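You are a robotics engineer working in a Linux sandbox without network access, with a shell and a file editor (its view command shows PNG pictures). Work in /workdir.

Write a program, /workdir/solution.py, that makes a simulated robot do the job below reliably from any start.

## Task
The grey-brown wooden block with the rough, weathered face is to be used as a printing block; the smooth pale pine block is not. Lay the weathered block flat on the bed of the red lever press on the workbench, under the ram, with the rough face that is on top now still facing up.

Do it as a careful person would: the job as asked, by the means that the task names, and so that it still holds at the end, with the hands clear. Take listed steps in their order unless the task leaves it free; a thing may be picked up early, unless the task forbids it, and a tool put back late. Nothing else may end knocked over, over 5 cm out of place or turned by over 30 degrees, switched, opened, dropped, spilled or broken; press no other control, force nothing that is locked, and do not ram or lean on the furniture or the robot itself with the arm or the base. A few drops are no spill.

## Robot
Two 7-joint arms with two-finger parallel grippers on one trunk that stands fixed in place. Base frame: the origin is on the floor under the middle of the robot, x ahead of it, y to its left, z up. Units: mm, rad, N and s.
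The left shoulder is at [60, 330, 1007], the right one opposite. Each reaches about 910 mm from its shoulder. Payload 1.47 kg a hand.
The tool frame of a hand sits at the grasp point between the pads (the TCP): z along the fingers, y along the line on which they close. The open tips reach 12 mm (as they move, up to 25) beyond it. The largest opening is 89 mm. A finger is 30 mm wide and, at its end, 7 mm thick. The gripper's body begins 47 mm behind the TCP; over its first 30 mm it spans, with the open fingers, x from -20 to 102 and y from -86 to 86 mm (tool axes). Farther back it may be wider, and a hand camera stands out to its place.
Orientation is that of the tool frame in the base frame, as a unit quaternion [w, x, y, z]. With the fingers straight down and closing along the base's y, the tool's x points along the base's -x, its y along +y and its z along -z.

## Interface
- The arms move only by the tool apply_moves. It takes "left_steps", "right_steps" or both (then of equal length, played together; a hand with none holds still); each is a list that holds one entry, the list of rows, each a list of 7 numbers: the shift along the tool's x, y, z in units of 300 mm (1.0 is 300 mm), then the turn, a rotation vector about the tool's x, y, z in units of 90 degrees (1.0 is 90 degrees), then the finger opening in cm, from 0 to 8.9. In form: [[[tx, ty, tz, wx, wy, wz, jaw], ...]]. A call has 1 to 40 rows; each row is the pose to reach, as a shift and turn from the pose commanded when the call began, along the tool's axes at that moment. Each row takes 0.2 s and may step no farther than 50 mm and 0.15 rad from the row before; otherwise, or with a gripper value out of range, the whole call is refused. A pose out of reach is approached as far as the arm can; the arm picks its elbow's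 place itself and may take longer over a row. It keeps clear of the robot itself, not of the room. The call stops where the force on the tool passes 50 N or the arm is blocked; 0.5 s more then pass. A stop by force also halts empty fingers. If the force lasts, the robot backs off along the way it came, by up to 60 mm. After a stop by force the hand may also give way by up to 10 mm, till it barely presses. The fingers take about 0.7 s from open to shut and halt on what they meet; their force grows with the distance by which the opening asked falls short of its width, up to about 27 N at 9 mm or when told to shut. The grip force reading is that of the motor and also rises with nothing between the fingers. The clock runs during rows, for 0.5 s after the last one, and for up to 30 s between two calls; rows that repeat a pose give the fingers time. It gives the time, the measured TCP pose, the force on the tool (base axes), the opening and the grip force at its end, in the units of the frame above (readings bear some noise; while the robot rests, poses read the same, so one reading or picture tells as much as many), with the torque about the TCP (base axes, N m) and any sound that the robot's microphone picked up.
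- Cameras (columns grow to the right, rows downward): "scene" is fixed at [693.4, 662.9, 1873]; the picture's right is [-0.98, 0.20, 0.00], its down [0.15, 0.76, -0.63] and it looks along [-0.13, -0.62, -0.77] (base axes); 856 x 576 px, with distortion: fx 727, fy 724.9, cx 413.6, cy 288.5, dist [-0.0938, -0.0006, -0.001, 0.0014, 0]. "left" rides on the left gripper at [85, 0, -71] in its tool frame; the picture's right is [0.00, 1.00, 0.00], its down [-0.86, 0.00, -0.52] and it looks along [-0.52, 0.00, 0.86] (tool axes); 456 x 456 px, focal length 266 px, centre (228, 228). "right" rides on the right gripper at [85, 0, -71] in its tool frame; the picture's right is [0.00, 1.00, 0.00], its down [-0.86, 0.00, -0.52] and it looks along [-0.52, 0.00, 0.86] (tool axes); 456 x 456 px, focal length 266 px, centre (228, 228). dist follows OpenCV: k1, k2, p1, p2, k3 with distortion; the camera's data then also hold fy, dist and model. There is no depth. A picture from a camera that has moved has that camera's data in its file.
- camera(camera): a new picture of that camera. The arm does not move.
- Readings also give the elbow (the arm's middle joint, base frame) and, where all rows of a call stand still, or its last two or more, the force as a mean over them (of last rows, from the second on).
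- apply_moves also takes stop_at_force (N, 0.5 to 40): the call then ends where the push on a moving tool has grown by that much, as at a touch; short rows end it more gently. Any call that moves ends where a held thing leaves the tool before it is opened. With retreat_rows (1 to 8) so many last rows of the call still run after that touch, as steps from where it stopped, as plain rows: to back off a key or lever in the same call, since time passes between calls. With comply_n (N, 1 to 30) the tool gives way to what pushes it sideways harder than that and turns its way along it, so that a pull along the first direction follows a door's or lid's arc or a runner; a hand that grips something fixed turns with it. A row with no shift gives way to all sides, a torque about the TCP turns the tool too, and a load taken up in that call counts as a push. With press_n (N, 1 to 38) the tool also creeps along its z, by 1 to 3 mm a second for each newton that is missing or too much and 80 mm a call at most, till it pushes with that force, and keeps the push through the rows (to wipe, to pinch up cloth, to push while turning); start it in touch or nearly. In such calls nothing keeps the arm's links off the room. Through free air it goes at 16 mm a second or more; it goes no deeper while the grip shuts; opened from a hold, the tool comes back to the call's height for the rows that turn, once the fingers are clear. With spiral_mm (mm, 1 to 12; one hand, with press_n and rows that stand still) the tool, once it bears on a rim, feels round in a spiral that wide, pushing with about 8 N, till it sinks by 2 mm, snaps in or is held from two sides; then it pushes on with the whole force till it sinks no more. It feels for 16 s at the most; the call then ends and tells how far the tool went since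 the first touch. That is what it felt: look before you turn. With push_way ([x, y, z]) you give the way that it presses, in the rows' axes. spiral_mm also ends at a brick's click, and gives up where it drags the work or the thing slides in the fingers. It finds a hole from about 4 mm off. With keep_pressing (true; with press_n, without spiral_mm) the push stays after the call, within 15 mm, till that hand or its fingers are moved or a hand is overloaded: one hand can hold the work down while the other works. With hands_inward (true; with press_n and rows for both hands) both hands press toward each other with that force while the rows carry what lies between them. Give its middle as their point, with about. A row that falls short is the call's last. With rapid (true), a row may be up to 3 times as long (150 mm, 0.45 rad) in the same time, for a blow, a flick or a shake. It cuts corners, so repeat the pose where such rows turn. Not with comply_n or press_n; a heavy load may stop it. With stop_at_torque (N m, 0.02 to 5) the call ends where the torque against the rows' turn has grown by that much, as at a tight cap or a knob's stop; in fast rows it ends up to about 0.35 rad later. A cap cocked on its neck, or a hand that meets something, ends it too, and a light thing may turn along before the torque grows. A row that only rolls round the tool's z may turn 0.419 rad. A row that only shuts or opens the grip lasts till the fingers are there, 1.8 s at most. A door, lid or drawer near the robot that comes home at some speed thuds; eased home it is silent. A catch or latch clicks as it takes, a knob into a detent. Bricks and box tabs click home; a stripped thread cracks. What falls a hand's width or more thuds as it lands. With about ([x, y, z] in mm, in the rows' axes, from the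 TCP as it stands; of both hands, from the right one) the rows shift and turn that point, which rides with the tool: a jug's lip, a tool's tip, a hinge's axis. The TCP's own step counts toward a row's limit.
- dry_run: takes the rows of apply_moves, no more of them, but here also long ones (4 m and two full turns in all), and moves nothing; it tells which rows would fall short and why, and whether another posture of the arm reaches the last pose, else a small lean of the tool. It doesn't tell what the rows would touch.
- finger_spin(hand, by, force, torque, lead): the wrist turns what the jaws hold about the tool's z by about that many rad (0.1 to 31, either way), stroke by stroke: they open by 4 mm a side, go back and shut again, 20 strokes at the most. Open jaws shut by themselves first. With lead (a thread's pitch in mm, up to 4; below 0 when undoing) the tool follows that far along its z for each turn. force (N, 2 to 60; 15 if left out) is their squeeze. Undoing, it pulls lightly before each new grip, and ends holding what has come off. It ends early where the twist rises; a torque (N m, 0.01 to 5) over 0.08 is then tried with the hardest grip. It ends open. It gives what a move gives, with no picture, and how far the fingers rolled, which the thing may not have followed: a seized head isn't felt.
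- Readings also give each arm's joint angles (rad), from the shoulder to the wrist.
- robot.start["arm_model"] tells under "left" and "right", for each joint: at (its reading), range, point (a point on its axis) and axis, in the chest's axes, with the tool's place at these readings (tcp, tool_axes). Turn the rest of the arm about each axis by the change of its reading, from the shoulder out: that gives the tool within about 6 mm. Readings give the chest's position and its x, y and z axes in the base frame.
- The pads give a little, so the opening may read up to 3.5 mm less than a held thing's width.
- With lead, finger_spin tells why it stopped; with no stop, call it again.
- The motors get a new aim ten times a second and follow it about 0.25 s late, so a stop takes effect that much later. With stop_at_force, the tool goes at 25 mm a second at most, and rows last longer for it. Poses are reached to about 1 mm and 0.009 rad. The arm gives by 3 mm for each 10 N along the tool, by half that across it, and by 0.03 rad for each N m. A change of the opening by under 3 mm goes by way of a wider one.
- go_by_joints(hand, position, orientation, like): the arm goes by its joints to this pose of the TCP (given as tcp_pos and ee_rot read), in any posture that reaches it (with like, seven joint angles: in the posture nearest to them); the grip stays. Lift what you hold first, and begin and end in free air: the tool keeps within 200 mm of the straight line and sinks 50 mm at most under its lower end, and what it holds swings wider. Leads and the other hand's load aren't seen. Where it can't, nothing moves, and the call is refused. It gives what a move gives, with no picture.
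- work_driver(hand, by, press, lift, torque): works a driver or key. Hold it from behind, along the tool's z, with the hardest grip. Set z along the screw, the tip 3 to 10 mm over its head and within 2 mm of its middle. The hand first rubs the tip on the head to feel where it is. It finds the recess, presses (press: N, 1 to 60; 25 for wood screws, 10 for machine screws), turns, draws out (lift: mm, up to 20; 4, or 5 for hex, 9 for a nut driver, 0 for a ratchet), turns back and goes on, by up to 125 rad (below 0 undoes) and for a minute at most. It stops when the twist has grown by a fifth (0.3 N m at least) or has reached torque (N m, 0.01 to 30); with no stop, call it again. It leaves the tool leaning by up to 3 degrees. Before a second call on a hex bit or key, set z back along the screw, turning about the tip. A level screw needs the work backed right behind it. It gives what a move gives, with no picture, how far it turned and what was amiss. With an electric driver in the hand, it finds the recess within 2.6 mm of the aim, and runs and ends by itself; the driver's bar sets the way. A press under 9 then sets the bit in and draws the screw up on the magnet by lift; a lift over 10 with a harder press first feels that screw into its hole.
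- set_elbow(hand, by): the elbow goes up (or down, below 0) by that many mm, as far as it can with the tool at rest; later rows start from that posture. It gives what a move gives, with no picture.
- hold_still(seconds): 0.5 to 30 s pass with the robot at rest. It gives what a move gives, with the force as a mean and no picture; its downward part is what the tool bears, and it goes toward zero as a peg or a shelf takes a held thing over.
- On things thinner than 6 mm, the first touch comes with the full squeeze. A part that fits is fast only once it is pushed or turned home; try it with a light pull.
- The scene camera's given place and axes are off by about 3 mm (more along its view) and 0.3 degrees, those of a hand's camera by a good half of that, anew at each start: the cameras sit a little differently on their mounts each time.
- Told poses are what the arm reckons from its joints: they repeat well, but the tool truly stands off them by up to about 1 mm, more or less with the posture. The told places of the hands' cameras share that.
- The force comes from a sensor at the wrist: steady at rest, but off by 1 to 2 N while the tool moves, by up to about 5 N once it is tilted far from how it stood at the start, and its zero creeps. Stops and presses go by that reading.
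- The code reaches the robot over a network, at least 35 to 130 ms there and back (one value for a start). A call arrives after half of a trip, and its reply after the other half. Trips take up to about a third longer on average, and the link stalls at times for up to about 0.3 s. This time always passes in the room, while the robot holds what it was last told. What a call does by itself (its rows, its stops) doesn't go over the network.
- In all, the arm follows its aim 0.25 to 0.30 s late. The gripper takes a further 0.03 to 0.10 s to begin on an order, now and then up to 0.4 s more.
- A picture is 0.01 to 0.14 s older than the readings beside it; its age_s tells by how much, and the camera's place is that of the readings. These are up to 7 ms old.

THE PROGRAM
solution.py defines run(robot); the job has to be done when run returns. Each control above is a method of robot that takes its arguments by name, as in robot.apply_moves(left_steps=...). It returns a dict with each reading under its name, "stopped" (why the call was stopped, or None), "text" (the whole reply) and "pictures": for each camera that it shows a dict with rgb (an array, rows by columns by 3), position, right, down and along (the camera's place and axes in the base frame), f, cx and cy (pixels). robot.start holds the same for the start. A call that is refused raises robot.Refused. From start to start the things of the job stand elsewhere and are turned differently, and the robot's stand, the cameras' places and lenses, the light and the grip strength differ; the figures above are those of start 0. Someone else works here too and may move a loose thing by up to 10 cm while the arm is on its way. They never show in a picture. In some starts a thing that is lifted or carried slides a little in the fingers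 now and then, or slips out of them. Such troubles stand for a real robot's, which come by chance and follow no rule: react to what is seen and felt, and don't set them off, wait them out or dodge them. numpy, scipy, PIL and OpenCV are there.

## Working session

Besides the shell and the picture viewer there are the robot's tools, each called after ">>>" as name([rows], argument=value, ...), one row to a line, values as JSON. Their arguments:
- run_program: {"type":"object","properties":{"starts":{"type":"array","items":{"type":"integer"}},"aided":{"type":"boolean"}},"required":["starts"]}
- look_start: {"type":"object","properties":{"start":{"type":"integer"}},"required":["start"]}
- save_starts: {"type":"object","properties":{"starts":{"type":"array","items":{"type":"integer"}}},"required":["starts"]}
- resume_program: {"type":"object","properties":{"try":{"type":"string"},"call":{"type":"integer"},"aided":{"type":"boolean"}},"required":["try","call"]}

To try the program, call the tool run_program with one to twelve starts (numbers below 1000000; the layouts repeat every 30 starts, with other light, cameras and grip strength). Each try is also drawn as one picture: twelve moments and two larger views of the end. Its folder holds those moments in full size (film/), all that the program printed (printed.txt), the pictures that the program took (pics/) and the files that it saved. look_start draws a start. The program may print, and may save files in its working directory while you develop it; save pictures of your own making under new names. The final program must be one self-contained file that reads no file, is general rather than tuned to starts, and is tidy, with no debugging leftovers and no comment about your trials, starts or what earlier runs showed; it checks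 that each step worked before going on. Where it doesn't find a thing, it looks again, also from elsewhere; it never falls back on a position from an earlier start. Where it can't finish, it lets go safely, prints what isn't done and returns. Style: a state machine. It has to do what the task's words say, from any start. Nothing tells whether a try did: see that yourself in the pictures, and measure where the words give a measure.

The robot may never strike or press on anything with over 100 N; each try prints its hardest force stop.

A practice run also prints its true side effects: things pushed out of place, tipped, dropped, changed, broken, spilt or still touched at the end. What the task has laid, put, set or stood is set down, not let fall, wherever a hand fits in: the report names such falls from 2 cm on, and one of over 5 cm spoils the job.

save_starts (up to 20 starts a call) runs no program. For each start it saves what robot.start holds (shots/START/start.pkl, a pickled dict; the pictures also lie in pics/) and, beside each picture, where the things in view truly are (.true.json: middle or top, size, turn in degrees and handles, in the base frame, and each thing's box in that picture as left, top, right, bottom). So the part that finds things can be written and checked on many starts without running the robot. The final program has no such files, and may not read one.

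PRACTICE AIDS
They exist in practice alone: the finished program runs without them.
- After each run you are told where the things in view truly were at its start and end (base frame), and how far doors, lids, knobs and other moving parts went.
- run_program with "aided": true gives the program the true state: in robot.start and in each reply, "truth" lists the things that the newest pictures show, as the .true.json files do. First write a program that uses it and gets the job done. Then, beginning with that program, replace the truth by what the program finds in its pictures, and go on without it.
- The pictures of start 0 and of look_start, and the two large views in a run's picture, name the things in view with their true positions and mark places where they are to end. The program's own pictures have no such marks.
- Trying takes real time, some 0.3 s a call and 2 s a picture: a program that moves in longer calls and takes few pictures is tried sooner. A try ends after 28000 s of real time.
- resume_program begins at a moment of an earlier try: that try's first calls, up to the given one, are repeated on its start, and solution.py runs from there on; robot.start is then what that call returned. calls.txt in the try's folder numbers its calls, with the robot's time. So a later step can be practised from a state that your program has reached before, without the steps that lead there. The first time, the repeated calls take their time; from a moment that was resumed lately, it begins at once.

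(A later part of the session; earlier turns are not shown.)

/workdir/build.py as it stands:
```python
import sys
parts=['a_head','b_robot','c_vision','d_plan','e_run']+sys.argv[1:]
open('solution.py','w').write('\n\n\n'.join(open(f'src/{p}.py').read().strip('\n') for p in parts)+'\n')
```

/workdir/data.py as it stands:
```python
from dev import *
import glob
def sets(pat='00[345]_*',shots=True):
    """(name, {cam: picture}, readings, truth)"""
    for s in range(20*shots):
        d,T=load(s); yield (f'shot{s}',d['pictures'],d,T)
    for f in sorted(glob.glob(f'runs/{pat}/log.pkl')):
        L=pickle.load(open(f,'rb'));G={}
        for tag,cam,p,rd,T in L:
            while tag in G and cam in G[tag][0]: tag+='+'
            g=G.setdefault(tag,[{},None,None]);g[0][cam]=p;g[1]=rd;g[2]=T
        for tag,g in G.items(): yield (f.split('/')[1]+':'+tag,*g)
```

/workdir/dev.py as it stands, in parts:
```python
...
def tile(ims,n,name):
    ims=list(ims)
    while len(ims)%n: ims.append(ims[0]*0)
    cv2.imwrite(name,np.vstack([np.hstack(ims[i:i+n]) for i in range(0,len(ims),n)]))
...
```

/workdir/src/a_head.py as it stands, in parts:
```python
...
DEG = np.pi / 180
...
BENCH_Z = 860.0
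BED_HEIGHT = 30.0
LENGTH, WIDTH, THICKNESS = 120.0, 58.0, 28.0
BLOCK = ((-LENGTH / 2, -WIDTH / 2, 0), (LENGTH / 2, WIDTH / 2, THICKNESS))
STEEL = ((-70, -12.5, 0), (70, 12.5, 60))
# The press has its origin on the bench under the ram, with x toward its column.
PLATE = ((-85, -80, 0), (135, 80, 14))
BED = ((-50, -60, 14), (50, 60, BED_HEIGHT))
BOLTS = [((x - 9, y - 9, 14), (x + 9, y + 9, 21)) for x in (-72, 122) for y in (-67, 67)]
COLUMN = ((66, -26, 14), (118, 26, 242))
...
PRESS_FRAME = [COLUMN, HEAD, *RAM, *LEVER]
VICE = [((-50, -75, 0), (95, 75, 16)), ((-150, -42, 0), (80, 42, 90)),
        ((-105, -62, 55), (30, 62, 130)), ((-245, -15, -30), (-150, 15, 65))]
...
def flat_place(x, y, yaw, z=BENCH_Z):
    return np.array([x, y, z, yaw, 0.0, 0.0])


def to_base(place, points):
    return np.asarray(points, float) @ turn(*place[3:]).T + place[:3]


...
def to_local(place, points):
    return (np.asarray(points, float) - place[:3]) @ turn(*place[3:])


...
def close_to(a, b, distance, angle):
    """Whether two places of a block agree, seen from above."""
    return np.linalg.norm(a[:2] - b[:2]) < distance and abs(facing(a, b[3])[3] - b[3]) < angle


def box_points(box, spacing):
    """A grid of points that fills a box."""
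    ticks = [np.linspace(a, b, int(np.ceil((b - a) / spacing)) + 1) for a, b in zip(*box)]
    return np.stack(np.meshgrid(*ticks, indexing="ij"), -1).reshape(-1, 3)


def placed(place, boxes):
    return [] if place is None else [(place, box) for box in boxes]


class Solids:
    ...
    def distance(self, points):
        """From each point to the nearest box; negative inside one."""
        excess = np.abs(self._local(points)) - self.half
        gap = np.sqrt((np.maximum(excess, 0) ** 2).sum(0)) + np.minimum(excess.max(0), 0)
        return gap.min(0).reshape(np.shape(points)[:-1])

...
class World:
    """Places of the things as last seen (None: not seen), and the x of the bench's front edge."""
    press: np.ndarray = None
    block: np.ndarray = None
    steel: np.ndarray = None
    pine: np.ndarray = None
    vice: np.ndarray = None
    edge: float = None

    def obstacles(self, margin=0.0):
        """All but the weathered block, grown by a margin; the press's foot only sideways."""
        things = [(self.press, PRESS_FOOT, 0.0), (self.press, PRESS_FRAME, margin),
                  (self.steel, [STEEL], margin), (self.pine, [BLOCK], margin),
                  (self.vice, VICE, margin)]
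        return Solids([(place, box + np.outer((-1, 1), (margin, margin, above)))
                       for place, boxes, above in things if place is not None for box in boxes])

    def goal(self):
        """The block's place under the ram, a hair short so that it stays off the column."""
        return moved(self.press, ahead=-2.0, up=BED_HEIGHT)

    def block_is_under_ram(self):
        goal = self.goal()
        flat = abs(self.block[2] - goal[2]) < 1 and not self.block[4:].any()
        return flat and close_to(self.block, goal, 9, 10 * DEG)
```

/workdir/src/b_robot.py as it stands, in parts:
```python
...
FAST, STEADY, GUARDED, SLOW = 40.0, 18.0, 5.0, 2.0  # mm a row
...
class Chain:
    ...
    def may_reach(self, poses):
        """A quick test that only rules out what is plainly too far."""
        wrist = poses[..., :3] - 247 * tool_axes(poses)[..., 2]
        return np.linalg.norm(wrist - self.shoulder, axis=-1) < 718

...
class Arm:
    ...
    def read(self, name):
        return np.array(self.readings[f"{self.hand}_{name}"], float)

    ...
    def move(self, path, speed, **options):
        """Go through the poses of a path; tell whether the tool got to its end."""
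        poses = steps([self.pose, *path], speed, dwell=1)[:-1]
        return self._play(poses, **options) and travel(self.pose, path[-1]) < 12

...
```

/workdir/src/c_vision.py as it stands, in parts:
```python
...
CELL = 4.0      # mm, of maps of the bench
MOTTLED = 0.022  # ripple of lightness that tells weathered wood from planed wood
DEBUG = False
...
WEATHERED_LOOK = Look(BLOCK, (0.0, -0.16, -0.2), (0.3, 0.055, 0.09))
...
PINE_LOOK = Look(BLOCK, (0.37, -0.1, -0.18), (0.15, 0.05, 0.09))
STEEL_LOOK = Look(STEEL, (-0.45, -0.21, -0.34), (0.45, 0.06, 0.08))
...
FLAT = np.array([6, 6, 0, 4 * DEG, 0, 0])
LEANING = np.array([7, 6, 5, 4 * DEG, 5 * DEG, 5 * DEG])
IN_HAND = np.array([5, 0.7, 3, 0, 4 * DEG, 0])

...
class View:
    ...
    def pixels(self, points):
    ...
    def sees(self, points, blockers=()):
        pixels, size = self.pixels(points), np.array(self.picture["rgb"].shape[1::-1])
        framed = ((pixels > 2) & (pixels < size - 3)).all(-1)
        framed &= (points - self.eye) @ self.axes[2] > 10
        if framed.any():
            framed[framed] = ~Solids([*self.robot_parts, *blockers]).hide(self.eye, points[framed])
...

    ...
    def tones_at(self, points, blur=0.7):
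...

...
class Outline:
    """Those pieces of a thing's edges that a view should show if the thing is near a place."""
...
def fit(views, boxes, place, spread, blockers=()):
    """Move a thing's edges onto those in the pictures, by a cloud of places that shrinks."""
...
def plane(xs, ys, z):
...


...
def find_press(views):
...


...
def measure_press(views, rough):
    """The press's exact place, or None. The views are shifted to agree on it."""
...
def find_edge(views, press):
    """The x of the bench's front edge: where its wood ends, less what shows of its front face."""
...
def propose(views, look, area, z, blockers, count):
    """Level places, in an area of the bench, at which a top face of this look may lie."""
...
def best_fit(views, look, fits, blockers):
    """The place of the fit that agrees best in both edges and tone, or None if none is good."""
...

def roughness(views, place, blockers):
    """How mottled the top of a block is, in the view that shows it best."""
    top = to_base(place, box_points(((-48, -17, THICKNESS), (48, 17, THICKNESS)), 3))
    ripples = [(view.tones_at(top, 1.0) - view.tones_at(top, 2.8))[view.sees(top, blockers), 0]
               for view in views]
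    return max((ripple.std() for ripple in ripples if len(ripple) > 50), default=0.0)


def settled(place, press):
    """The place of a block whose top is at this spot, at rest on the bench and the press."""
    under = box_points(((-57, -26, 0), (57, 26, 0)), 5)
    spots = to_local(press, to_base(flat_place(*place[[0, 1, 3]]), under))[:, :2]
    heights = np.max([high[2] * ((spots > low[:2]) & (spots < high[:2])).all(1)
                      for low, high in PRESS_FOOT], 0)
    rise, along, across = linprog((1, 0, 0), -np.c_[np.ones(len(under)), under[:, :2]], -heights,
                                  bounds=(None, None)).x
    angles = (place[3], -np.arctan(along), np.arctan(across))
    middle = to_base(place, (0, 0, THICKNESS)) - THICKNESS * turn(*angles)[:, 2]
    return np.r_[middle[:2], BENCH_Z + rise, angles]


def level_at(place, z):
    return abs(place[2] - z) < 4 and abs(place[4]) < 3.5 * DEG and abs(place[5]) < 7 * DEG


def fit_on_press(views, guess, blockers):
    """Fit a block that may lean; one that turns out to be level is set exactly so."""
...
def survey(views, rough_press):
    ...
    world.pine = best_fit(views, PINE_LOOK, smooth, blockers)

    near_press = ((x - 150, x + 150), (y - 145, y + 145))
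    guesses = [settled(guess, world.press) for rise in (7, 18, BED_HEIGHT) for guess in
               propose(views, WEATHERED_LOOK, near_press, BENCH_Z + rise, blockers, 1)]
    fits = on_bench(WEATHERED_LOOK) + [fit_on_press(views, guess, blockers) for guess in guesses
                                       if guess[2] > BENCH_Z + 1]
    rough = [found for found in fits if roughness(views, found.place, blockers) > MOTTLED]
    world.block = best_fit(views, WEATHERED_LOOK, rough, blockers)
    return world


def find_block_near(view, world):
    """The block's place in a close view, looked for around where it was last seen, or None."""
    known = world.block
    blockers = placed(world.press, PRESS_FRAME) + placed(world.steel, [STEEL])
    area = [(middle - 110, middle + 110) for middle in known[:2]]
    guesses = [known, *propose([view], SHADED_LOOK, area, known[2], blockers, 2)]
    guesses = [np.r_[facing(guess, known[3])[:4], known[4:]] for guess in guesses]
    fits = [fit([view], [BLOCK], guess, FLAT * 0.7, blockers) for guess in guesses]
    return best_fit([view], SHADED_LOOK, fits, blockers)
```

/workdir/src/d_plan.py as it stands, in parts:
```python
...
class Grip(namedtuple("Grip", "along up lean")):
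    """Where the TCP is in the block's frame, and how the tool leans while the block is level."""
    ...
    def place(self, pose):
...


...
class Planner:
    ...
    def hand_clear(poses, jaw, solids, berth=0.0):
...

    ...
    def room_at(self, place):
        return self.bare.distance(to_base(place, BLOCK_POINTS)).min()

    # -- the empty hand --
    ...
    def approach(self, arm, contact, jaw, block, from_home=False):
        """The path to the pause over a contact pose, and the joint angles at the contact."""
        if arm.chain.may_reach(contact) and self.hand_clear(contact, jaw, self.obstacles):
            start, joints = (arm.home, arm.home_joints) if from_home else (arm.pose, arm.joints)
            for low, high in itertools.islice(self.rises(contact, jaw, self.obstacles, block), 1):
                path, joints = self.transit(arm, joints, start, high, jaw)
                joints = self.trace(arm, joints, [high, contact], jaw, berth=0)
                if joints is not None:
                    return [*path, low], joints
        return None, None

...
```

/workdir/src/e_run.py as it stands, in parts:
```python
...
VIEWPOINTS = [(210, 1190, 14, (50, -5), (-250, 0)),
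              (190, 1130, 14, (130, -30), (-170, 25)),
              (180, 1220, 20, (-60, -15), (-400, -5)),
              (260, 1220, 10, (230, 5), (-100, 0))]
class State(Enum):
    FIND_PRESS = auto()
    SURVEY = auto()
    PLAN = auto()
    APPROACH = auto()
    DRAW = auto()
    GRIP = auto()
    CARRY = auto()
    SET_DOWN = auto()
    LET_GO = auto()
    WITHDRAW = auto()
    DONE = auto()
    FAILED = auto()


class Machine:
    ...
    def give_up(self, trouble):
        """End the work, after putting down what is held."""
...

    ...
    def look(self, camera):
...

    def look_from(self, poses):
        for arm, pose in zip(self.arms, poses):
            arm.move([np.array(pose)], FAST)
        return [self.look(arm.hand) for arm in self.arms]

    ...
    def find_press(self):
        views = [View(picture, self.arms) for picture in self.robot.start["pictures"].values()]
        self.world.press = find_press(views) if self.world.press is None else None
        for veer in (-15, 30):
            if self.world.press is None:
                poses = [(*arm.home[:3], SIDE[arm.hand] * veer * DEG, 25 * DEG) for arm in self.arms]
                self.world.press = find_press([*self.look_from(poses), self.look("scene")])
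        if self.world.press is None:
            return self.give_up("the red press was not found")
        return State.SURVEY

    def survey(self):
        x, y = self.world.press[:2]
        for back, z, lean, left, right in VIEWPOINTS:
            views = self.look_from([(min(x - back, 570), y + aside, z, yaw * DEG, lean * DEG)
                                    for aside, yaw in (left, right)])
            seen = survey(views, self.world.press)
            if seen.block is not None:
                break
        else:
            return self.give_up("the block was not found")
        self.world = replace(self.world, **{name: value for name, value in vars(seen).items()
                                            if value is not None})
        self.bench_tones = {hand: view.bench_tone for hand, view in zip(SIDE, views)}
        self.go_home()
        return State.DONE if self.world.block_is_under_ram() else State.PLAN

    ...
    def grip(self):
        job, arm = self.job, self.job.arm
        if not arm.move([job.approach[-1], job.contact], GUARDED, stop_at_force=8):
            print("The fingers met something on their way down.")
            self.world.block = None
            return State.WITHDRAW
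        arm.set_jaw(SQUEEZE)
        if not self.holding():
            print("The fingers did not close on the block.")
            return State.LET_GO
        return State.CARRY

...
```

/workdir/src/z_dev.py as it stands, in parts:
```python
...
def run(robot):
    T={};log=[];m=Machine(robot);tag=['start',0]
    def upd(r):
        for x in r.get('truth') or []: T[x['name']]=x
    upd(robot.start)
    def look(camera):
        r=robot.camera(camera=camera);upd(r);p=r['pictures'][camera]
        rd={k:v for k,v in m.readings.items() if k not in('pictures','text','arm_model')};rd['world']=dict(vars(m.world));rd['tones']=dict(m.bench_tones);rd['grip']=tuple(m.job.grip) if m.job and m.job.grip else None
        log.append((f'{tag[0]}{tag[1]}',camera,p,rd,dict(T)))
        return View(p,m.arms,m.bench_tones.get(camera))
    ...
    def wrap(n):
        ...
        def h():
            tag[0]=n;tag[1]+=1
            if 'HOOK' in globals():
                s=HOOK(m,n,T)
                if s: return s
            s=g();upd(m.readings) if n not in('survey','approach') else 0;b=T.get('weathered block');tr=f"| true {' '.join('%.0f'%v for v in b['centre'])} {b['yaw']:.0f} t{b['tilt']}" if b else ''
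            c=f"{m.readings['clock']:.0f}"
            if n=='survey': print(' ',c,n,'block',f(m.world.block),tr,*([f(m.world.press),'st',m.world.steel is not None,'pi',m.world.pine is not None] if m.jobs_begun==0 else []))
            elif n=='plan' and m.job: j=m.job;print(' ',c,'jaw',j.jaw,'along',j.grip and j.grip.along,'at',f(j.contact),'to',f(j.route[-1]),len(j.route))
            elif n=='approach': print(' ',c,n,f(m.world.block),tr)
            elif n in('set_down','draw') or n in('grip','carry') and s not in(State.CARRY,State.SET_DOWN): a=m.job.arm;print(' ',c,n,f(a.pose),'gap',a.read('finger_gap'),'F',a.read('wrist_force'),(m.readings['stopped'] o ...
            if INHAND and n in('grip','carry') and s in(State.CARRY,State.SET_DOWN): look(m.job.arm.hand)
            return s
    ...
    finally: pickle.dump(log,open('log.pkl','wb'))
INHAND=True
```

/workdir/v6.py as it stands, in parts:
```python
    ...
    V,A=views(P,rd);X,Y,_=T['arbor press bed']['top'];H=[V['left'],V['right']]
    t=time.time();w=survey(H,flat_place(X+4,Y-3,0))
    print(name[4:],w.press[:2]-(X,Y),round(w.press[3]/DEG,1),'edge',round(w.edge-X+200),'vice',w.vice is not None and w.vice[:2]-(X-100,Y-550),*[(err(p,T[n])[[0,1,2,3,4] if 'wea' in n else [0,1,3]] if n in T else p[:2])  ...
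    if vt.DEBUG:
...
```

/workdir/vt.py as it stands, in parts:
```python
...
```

```bash
cd /workdir && python - <<'EOF'
s=open('src/a_head.py').read()
s=s.replace("PLATE = ((-85, -80, 0), (135, 80, 14))","PLATE = ((-84, -84, 0), (132, 84, 14))")
s=s.replace("for x in (-72, 122) for y in (-67, 67)]","for x in (-72, 120) for y in (-71, 71)]")
s=s.replace('''    edge: float = None
''','''    edge: float = None
    bumps: tuple = ()  # poses that the hand could not reach because it met something
''')
open('src/a_head.py','w').write(s)

s=open('src/d_plan.py').read()
s=s.replace('''        if arm.chain.may_reach(contact) and self.hand_clear(contact, jaw, self.obstacles):
''','''        if (arm.chain.may_reach(contact) and self.hand_clear(contact, jaw, self.obstacles)
                and not any(close_to(contact, bump, 12, 5 * DEG) for bump in self.world.bumps)):
''')
open('src/d_plan.py','w').write(s)

s=open('src/c_vision.py').read()
a=s.index('def roughness');b=s.index('def settled')
s=s[:a]+'''def roughness(views, place, blockers):
    """How mottled the top of a block is, in the view that shows it largest."""
    top = to_base(place, box_points(((-48, -17, THICKNESS), (48, 17, THICKNESS)), 3))
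    view, shown = max(((view, top[view.sees(top, blockers)]) for view in views),
                      key=lambda pair: len(pair[1]) / np.linalg.norm(pair[0].eye - place[:3]) ** 2)
    if len(shown) < 30:
        return 0.0
    ripple = (view.tones_at(shown, 1.0) - view.tones_at(shown, 2.8))[:, 0]
    return np.median(np.abs(ripple - np.median(ripple)))


'''+s[b:]
a=s.index('def level_at');b=s.index('def find_block_near')
s=s[:a]+'''def fit_on_press(views, guess, press, blockers):
    """Fit a block that lies or leans on the press's foot."""
    for spread in (FLAT, FLAT / 2):
        found = fit(views, [BLOCK], settled(guess, press), spread, blockers)
        guess = found.place
    return found


def survey(views, world):
    """The world as the views show it now. Of the two wooden blocks, the mottled one is taken."""
    press = measure_press(views, world.press)
    if press is None:
        return replace(world, block=None)
    x, y = press[:2]
    bench = plane(x + np.arange(-170, 200, 12.0), y + np.arange(-450, 400, 12.0), BENCH_Z)
    for view in views:
        view.bench_tone = np.median(view.tones_at(bench)[view.sees(bench)], 0)
    edge = find_edge(views, press) if world.edge is None else world.edge
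    blockers = placed(press, PRESS_FRAME) + placed(world.vice, VICE[:2])
    fixtures = World(press=press, vice=world.vice).obstacles()

    def on_bench(look):
        guesses = propose(views, look, ((edge, x + 260), (y - 560, y + 400)), BENCH_Z,
                          blockers + placed(press, [((-75, -70, 0), (125, 70, 62))]), 5)
        fits = [fit(views, [look.box], guess, FLAT, blockers) for guess in guesses]
        return [found for found in fits
                if fixtures.distance(to_base(found.place, (0, 0, 7))) > 0]

    steel = best_fit(views, STEEL_LOOK, on_bench(STEEL_LOOK), blockers)
    steel = world.steel if steel is None else steel
    blockers += placed(steel, [STEEL])
    smooth = [found for found in on_bench(PINE_LOOK)
              if roughness(views, found.place, blockers) < MOTTLED]
    pine = best_fit(views, PINE_LOOK, smooth, blockers)
    pine = world.pine if pine is None else pine

    fits = [found for found in on_bench(WEATHERED_LOOK)
            if fixtures.distance(to_base(found.place, box_points(BLOCK, 7))).min() > -6]
    for rise in (7, 18, BED_HEIGHT):
        fits += [fit_on_press(views, guess, press, blockers) for guess in propose(
            views, WEATHERED_LOOK, ((x - 150, x + 150), (y - 150, y + 150)), BENCH_Z + rise,
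            blockers, 1)]
    rough = [found for found in fits if roughness(views, found.place, blockers) > MOTTLED]
    return replace(world, press=press, edge=edge, steel=steel, pine=pine,
                   block=best_fit(views, WEATHERED_LOOK, rough, blockers))


'''+s[b:]
s=s.replace("MOTTLED = 0.022 ","MOTTLED = 0.014 ")
s=s.replace("LEANING = np.array([7, 6, 5, 4 * DEG, 5 * DEG, 5 * DEG])\n","")
open('src/c_vision.py','w').write(s)

s=open('src/e_run.py').read()
s=s.replace("    SURVEY = auto()","    FIND_VICE = auto()\n    SURVEY = auto()")
s=s.replace("self.world.press = find_press(views) if self.world.press is None else None","self.world.press = find_press(views)")
a=s.index("        return State.SURVEY\n\n    def survey");b=s.index("        self.bench_tones = {hand")
s=s[:a]+'''        return State.FIND_VICE

    def find_vice(self):
        arm = self.arms[1]
        arm.move([self.viewpoint(330, -430, 1210, -20, 10)], FAST)
        self.world.vice = find_vice([self.look(arm.hand)])
        return State.SURVEY

    def survey(self):
        for back, z, lean, *hands in VIEWPOINTS:
            views = self.look_from([self.viewpoint(back, aside, z, yaw, lean)
                                    for aside, yaw in hands])
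            self.world = survey(views, self.world)
            if self.world.block is not None:
                break
        else:
            return self.give_up("the block was not found")
'''+s[b:]
s=s.replace('''    def look_from(self, poses):''','''    def viewpoint(self, back, aside, z, yaw, lean):
        x, y = self.world.press[:2]
        return np.array([min(x - back, 570), y + aside, z, yaw * DEG, lean * DEG])

    def look_from(self, poses):''')
s=s.replace('''            print("The fingers met something on their way down.")
            self.world.block = None
''','''            print("The fingers met something on their way down.")
            self.world = replace(self.world, block=None, bumps=(*self.world.bumps, job.contact))
''')
open('src/e_run.py','w').write(s)

s=open('src/z_dev.py').read()
s=s.replace("    T={};log=[]","    out=open('detail.txt','w')\n    def print(*a): out.write(' '.join(map(str,a))+'\\n');out.flush()\n    T={};log=[]")
s=s.replace("(m.readings['stopped'] or '')[28:60]","(m.readings['stopped'] or '')[:60]")
s=s.replace("            return s\n        setattr","            if n=='set_down': open('texts.txt','a').write(m.readings['text']+'\\n\\n')\n            return s\n        setattr")
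open('src/z_dev.py','w').write(s)
s=open('v6.py').read()
s=s.replace("survey(H,flat_place(X+4,Y-3,0))","survey(H,World(press=flat_place(X+4,Y-3,0),vice=flat_place(X-100,Y-550,0)))").replace("'vice',w.vice is not None and w.vice[:2]-(X-100,Y-550),","")
open('v6.py','w').write(s)
EOF
python v6.py '00[36]*' 'survey.?$|survey[12].$'
```

```text
start0:survey [1.  1.7] 0.2 edge 4 [ 1.6  2.6  0.  -0.2  0. ] [ 0.3  3.6 -0.5] [-0.6 -1.5  0.4] 0.027 0.011
start1:survey [-2.   2.3] 0.2 edge -1 [-1.5  1.9  0.   0.1  0. ] [-0.6  2.3 -0.3] [-1.5  1.7  0.5] 0.034 0.005
start2:survey [-2.1  2.1] 0.5 edge -1 [-0.8  1.9  0.   0.   0. ] [-1.1  3.2 -0.3] [-0.9 -1.2  1.1] 0.026 0.005
start3:survey [-1.6 -0.6] -0.0 edge -1 [-2.  -1.1  0.  -0.4  0. ] [-1.4 -0.9  0.9] [ 0.1 -1.6  0.8] 0.027 0.006
start4:survey [-0.6 -2. ] 0.4 edge 0 [-0.1 -2.5  0.   0.6  0. ] [ 3.  -2.5  0.9] [ 0.  -0.9  0.6] 0.031 0.006
start5:survey [-2.8  0.3] 0.1 edge 0 [-2.1  0.3  0.   0.1  0. ] [-1.2  0.4 -0.1] [-2.4 -3.3 -0.4] 0.034 0.006
start6:survey [-2.3  1.5] 0.2 edge 1 [-0.9  2.2  0.  -0.1  0. ] [-0.   3.6  0.7] [-1.7 -0.6  0.3] 0.029 0.007
start7:survey [-1.1 -0.6] 0.3 edge 0 [-0.5  0.4  0.   0.3  0. ] [0.9 1.4 0.7] [-0.1 -2.   0.1] 0.026 0.007
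start8:survey [-0.5  0.8] 0.1 edge 1 [ 0.   0.5  0.  -0.7  0. ] [ 0.4 -0.6 -0.1] [ 1.  -0.8  0.1] 0.027 0.006
start9:survey [0.  1.1] 0.3 edge 1 [0.7 0.3 0.  0.1 0. ] [ 2.2 -0.8 -0.5] [ 0.7 -1.6 -0.2] 0.028 0.005
start30:survey2 [-2.5  0.9] 0.3 edge -2 [-2.   2.3  0.  -0.4  0. ] [-3.1  3.4  1.5] [-2.2 -0.7  0.8] 0.024 0.009
start30:survey10 [-2.   0.9] 0.2 edge -1 [-0.7  1.1  0.   0.2  0. ] [-2.3  3.5  1. ] [-1.7  0.3  0.8] 0.025 0.009
start30:survey18 [-2.6  0.8] 0.1 edge -2 [-1.8  1.   0.   0.6  0. ] [-2.6  3.5  1.3] [-2.2 -0.1  0.9] 0.031 0.009
start30:survey26 [-2.2  1. ] 0.1 edge -1 [-2.4  0.7  0.   0.3  0. ] [-2.5  3.1  1.4] [-2.1 -0.3  0.8] 0.033 0.008
start32:survey2 [-0.9  0.3] -0.2 edge -2 [-0.4  0.9  0.   0.   0. ] [-1.9  2.2 -0.4] [0.7 0.1 0.3] 0.027 0.005
start32:survey10 [-1.5  0.1] 0.0 edge -2 [-1.4  0.5  0.   0.   0. ] [-1.7  1.4 -0.3] [ 0.6 -0.1  0.2] 0.026 0.005
start32:survey18 [-1.3  0. ] -0.0 edge -2 [-1.7  0.5  0.  -0.1  0. ] [-2.   1.7 -0.3] [ 0.7 -0.2  0.2] 0.027 0.005
start32:survey26 [-1.4  0.2] -0.1 edge -2 [-1.3 -0.   0.  -0.7  0. ] [-1.5  1.7 -0. ] [ 0.6 -0.3  0.2] 0.026 0.005
start35:survey2 [-2.3 -1. ] 0.3 edge 1 [-0.4  1.4  0.   0.3  0. ] [-0.4  1.3  0.7] [-2.8 -2.   0.1] 0.029 0.007
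start35:survey7 [-2.6 -1.1] 0.3 edge -2 [-0.6  1.4  0.   0.4  0. ] [-0.2  1.8  0.9] [-3.1 -2.1  0.2] 0.029 0.007
start35:survey12 [-2.3 -1.3] 0.3 edge -1 [-1.1  1.7  0.   0.2  0. ] [-1.2  0.9  0.5] [-2.9 -2.4  0.6] 0.028 0.007
start35:survey17 [-2.3 -1.1] 0.2 edge -1 [-0.8  1.4  0.   0.1  0. ] [-0.5  1.1  0.4] [-2.7 -2.3  0.4] 0.028 0.007
start35:survey22 [-2.7 -1.1] 0.3 edge -2 [-0.4  1.4  0.   0.5  0. ] [-0.5  1.3  1.2] [-3.5 -2.3  0.6] 0.028 0.007
start35:survey27 [-2.3 -1.1] 0.3 edge -1 [-0.3  1.8  0.   0.3  0. ] [-0.2  1.2  1.4] [-2.6 -2.2  0.6] 0.030 0.007
start37:survey2 [-2.3 -0.3] -0.0 edge -1 [-2.3  1.2  0.  -0.6  0. ] [-1.4  1.5  1.2] [-1.7 -1.3  0.7] 0.030 0.007
start37:survey7 [-2.4 -0.5] 0.0 edge -1 [-2.7 -0.3  0.  -0.5  0. ] [-1.5  1.6  1.2] [-1.6 -1.4  0.3] 0.030 0.008
start37:survey15 [-2.2 -0.3] -0.1 edge -1 [-1.3 -0.   0.   0.3  0. ] [-1.4  1.3  1. ] [-1.5 -1.2  0.5] 0.032 0.007
start37:survey23 [-2.8 -0.8] -0.1 edge -2 [-2.2 -1.   0.   0.2  0. ] [-1.9  1.4  1.1] [-1.6 -1.7  0.4] 0.029 0.007
start40:survey2 [-0.9  1.7] 0.2 edge 0 [-0.1  1.9  0.  -0.5  0. ] [-0.8  2.2  0.6] [-0.9  1.2  1. ] 0.026 0.006
start40:survey10 [-1.2  1.6] 0.2 edge -2 [-0.   2.8  0.   0.1  0. ] [-0.5  2.1  0.1] [-0.9  1.4  1.3] 0.028 0.005
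start40:survey14 [-1.2  1.5] 0.0 edge -2 [-0.   2.3  0.   0.6  0. ] [-0.4  2.1 -0. ] [-0.7  1.   1.6] 0.027 0.006
start40:survey22 [-0.   1.5] 0.1 edge -1 [0.2 2.9 0.  0.7 0. ] [-0.2  1.3 -0. ] [0.2 0.8 1.2] 0.029 0.006
start43:survey2 [-0.3  0.6] -0.1 edge -1 [-1.7  2.   0.  -1.2  0. ] [-0.4  2.3  0.8] [ 1.4 -0.   0. ] 0.021 0.006
start43:survey6 [-1.3  0.9] -0.0 edge 0 [-2.4  2.5  0.  -0.6  0. ] [0.4 2.2 2. ] [ 0.3  0.1 -0. ] 0.023 0.007
start43:survey14 [-1.3  0.5] 0.0 edge 0 [-1.2  0.9  0.  -0.1  0. ] [-0.7  2.6  1. ] [ 0.3 -0.4  0.2] 0.026 0.006
start43:survey22 [-0.1  0.8] -0.1 edge 1 [-0.4  1.7  0.   0.3  0. ] [0.2 2.4 1.2] [ 1.9 -0.1  0. ] 0.027 0.006
```

```bash
cd /workdir && python - <<'EOF'
s=open('src/c_vision.py').read()
a=s.index("    smooth = [found for found in on_bench(PINE_LOOK)");b=s.index("    fits = [found for found in on_bench(WEATHERED_LOOK)")
s=s[:a]+"\n"+s[b:]
s=s.replace('''    return replace(world, press=press, edge=edge, steel=steel, pine=pine,
                   block=best_fit(views, WEATHERED_LOOK, rough, blockers))
''','''    block = best_fit(views, WEATHERED_LOOK, rough, blockers)

    others = [found for found in on_bench(PINE_LOOK)
              if block is None or not close_to(found.place, block, WIDTH - 5, np.pi)]
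    pine = best_fit(views, PINE_LOOK, others, blockers)
    pine = world.pine if pine is None else pine
    return replace(world, press=press, edge=edge, steel=steel, block=block, pine=pine)
''')
open('src/c_vision.py','w').write(s)
EOF
cat > v7.py <<'EOF'
import vt
from vt import *
exec(open('src/d_plan.py').read())
pat=sys.argv[1];sel=sys.argv[2];ims=[]
for name,P,rd,T in sets(pat,False):
    if not re.search('grip|carry',name) or not re.search(sel,name): continue
    V,A=views(P,rd);(h,v),=V.items();a=A[h=='right'];g=Grip(*rd['grip']);nom=g.place(a.pose);t=T['weathered block'];w=World(**rd['world'])
    f=fit([v],[BLOCK],nom,IN_HAND,placed(w.press,PRESS_FRAME))
    loc=lambda p: to_local(nom,p)-(0,0,14)
    o=Outline(v,(BLOCK,),nom,[])
    print(name[4:],g.along,round(g.lean/DEG),'true',loc(t['centre']),t['tilt'],'fit',loc(to_base(f.place,(0,0,14))),round((f.place[4]-nom[4])/DEG,1),'sup %.2f sharp %.2f'%f[1:],len(o.pieces))
    im=v.picture['rgb'][:,:,::-1].copy();im=np.uint8(255*(im/255)**.7)
    for e in v.pixels(to_base(f.place,Outline(v,(BLOCK,),f.place,[]).pieces)).reshape(-1,2): cv2.circle(im,tuple(np.round(e).astype(int)),1,(0,255,0),-1)
    ims.append(im)
tile(ims[:12],4,'pics/a.png')
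EOF
python v7.py '006*' '(grip|carry)(.|1[0-4]|3[01])$'
```

```text
start30:grip5 20 -24 true [0.9 0.5 0.4] 0 fit [ 1.2 -0.9 -0.8] 2.1 sup 1.00 sharp 1.46 10
start30:carry6 20 -24 true [1.2 0.9 0.2] 0 fit [2.4 0.3 1.1] -1.1 sup 1.00 sharp 1.41 12
start30:grip13 -34 35 true [-2.1  0.1  0.2] 0 fit [-6.6  1.4  3.5] 0.1 sup 1.00 sharp 1.73 10
start30:carry14 -34 35 true [-1.  -0.5  1. ] 0 fit [-6.7  1.2 -0.2] 1.8 sup 1.00 sharp 1.71 10
start32:grip5 -34 35 true [-0.7  0.2  0.2] 0 fit [-2.4 -0.1 -5.3] 6.9 sup 0.66 sharp 1.47 8
start32:carry6 -34 35 true [-1.7  0.   0.1] 1 fit [-13.4   0.7   1.9] 1.5 sup 1.00 sharp 1.83 8
start32:grip13 -34 35 true [ 8.9  0.1 -5.9] 0 fit [-0.4  1.   0.3] -1.1 sup 0.86 sharp 1.49 8
start32:carry14 -34 35 true [ 8.2  0.6 -5.9] 1 fit [-9.6  1.   3.1] -3.0 sup 0.72 sharp 1.49 8
start32:carry30 -34 35 true [ 6.9  0.9 -5.8] 1 fit [ -2.2   0.9 -12.2] 11.0 sup 1.00 sharp 1.82 8
start35:grip30 -44 30 true [-1.2  0.9  0.5] 0 fit [ 0.   0.4 -0.8] -0.2 sup 0.87 sharp 1.48 16
start35:carry31 -44 30 true [-0.7  1.1  0.4] 1 fit [ 0.6 -0.3 -1.4] -1.3 sup 0.79 sharp 1.62 16
start37:grip10 0 35 true [-2.2  0.2  0.6] 0 fit [-1.   1.1 -2.8] 4.2 sup 1.00 sharp 1.60 12
start37:carry11 0 35 true [-2.   1.1  1. ] 0 fit [-1.2  1.1 -1.5] 2.5 sup 1.00 sharp 1.65 12
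start40:grip5 -34 35 true [-0.2 -0.4  0.4] 0 fit [-2.2 -1.1  4.2] -1.4 sup 0.76 sharp 1.50 10
start40:carry6 -34 35 true [-0.4 -0.4  0.3] 0 fit [-2.8 -1.7  1.6] 0.9 sup 0.68 sharp 1.60 10
start43:grip9 0 -24 true [ 1.7  0.2 -0.7] 0 fit [ 0.   0.8 -1.3] 1.6 sup 1.00 sharp 1.35 8
start43:carry10 0 -24 true [ 1.7 -0.   0.2] 0 fit [ 1.  -2.9  6.9] 5.3 sup 0.83 sharp 1.44 8
```

View /workdir/pics/a.png

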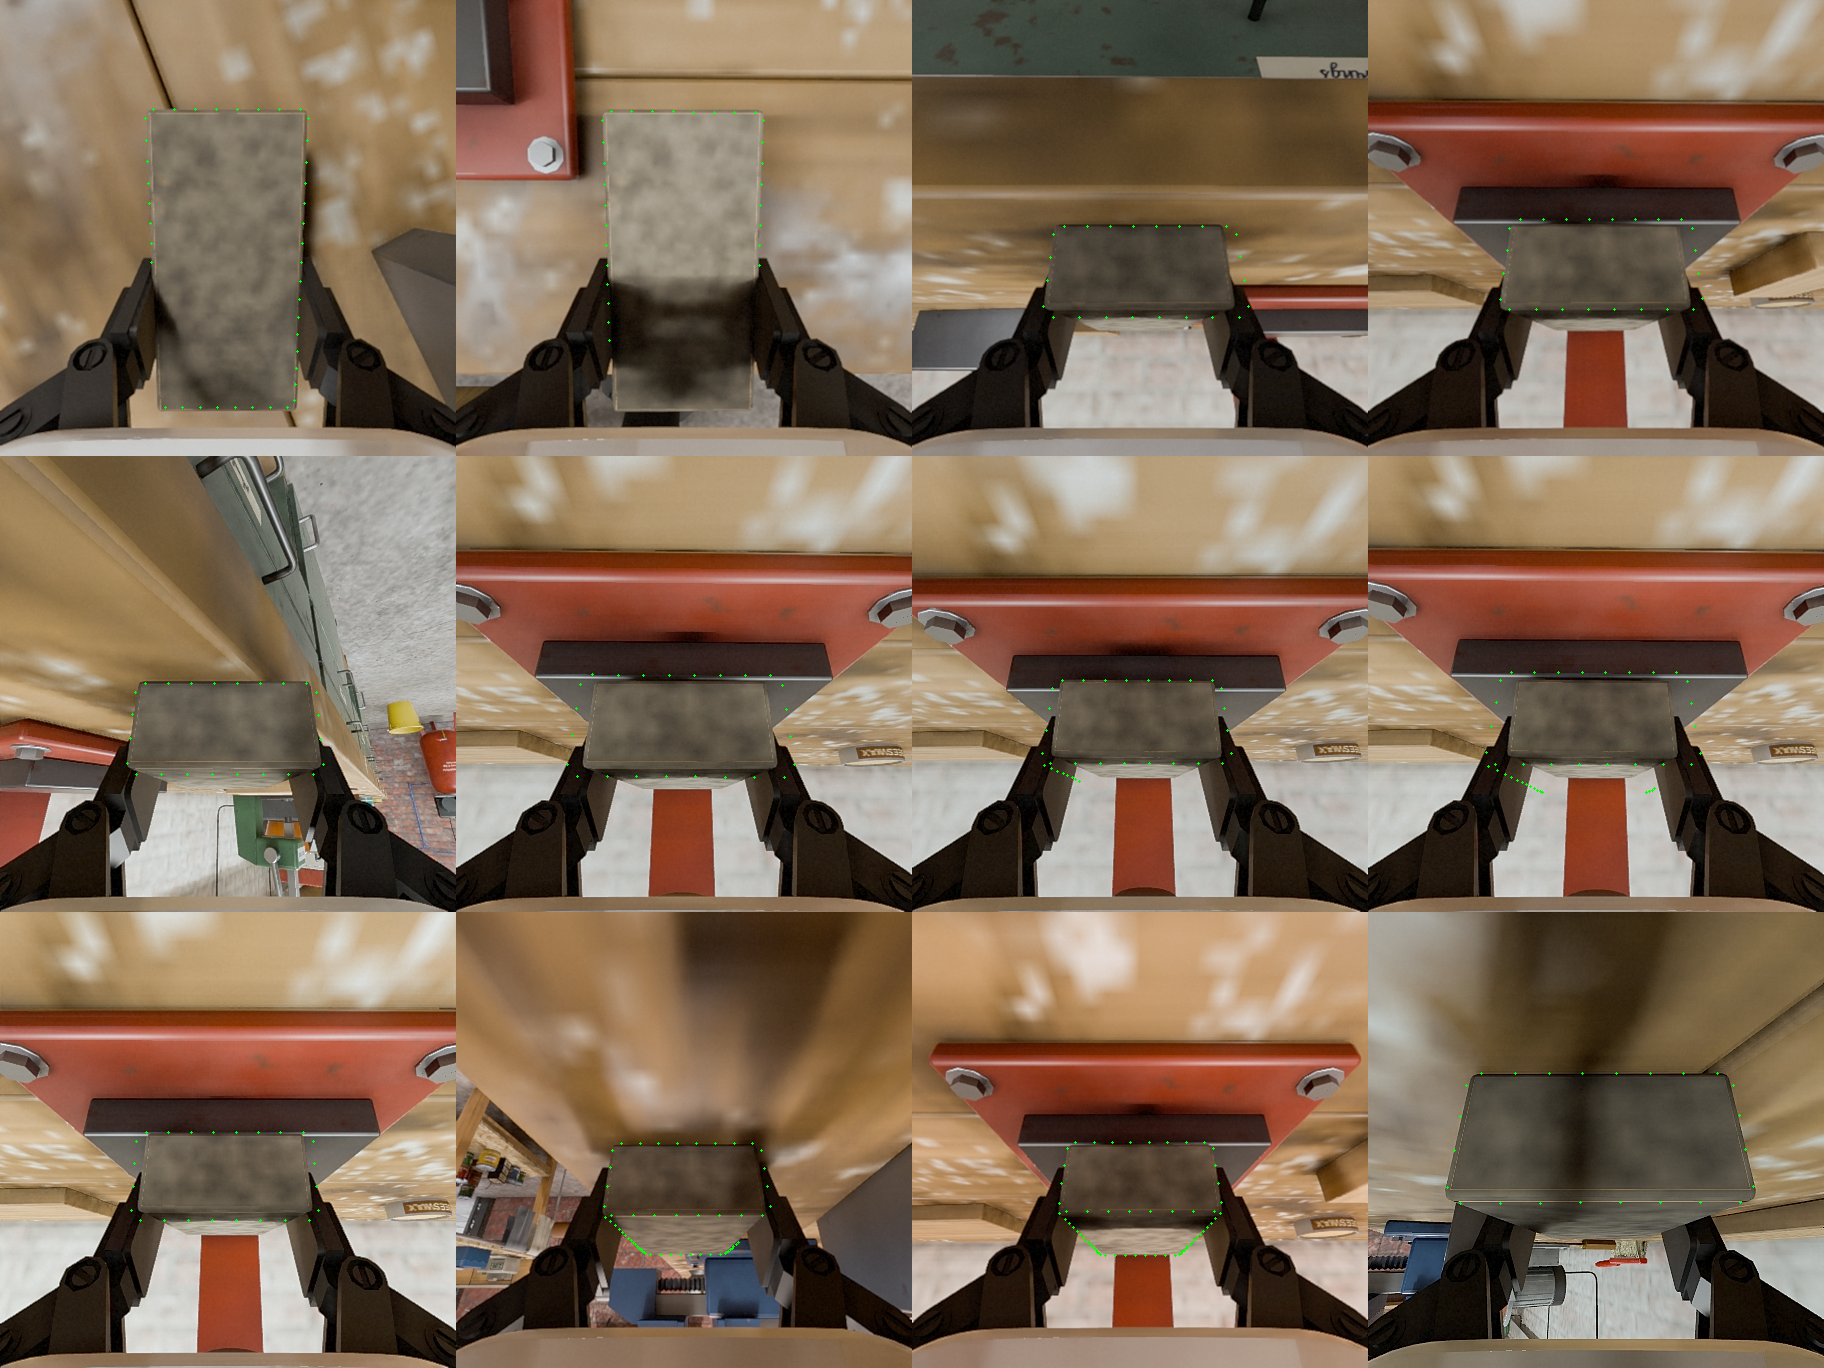

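```bash
cd /workdir && sed -i '/^IN_HAND = /d' src/c_vision.py && sed -i 's/^INHAND=True/INHAND=False/' src/z_dev.py && python build.py z_dev && python -c "import solution"
```

```text
(no output)
```

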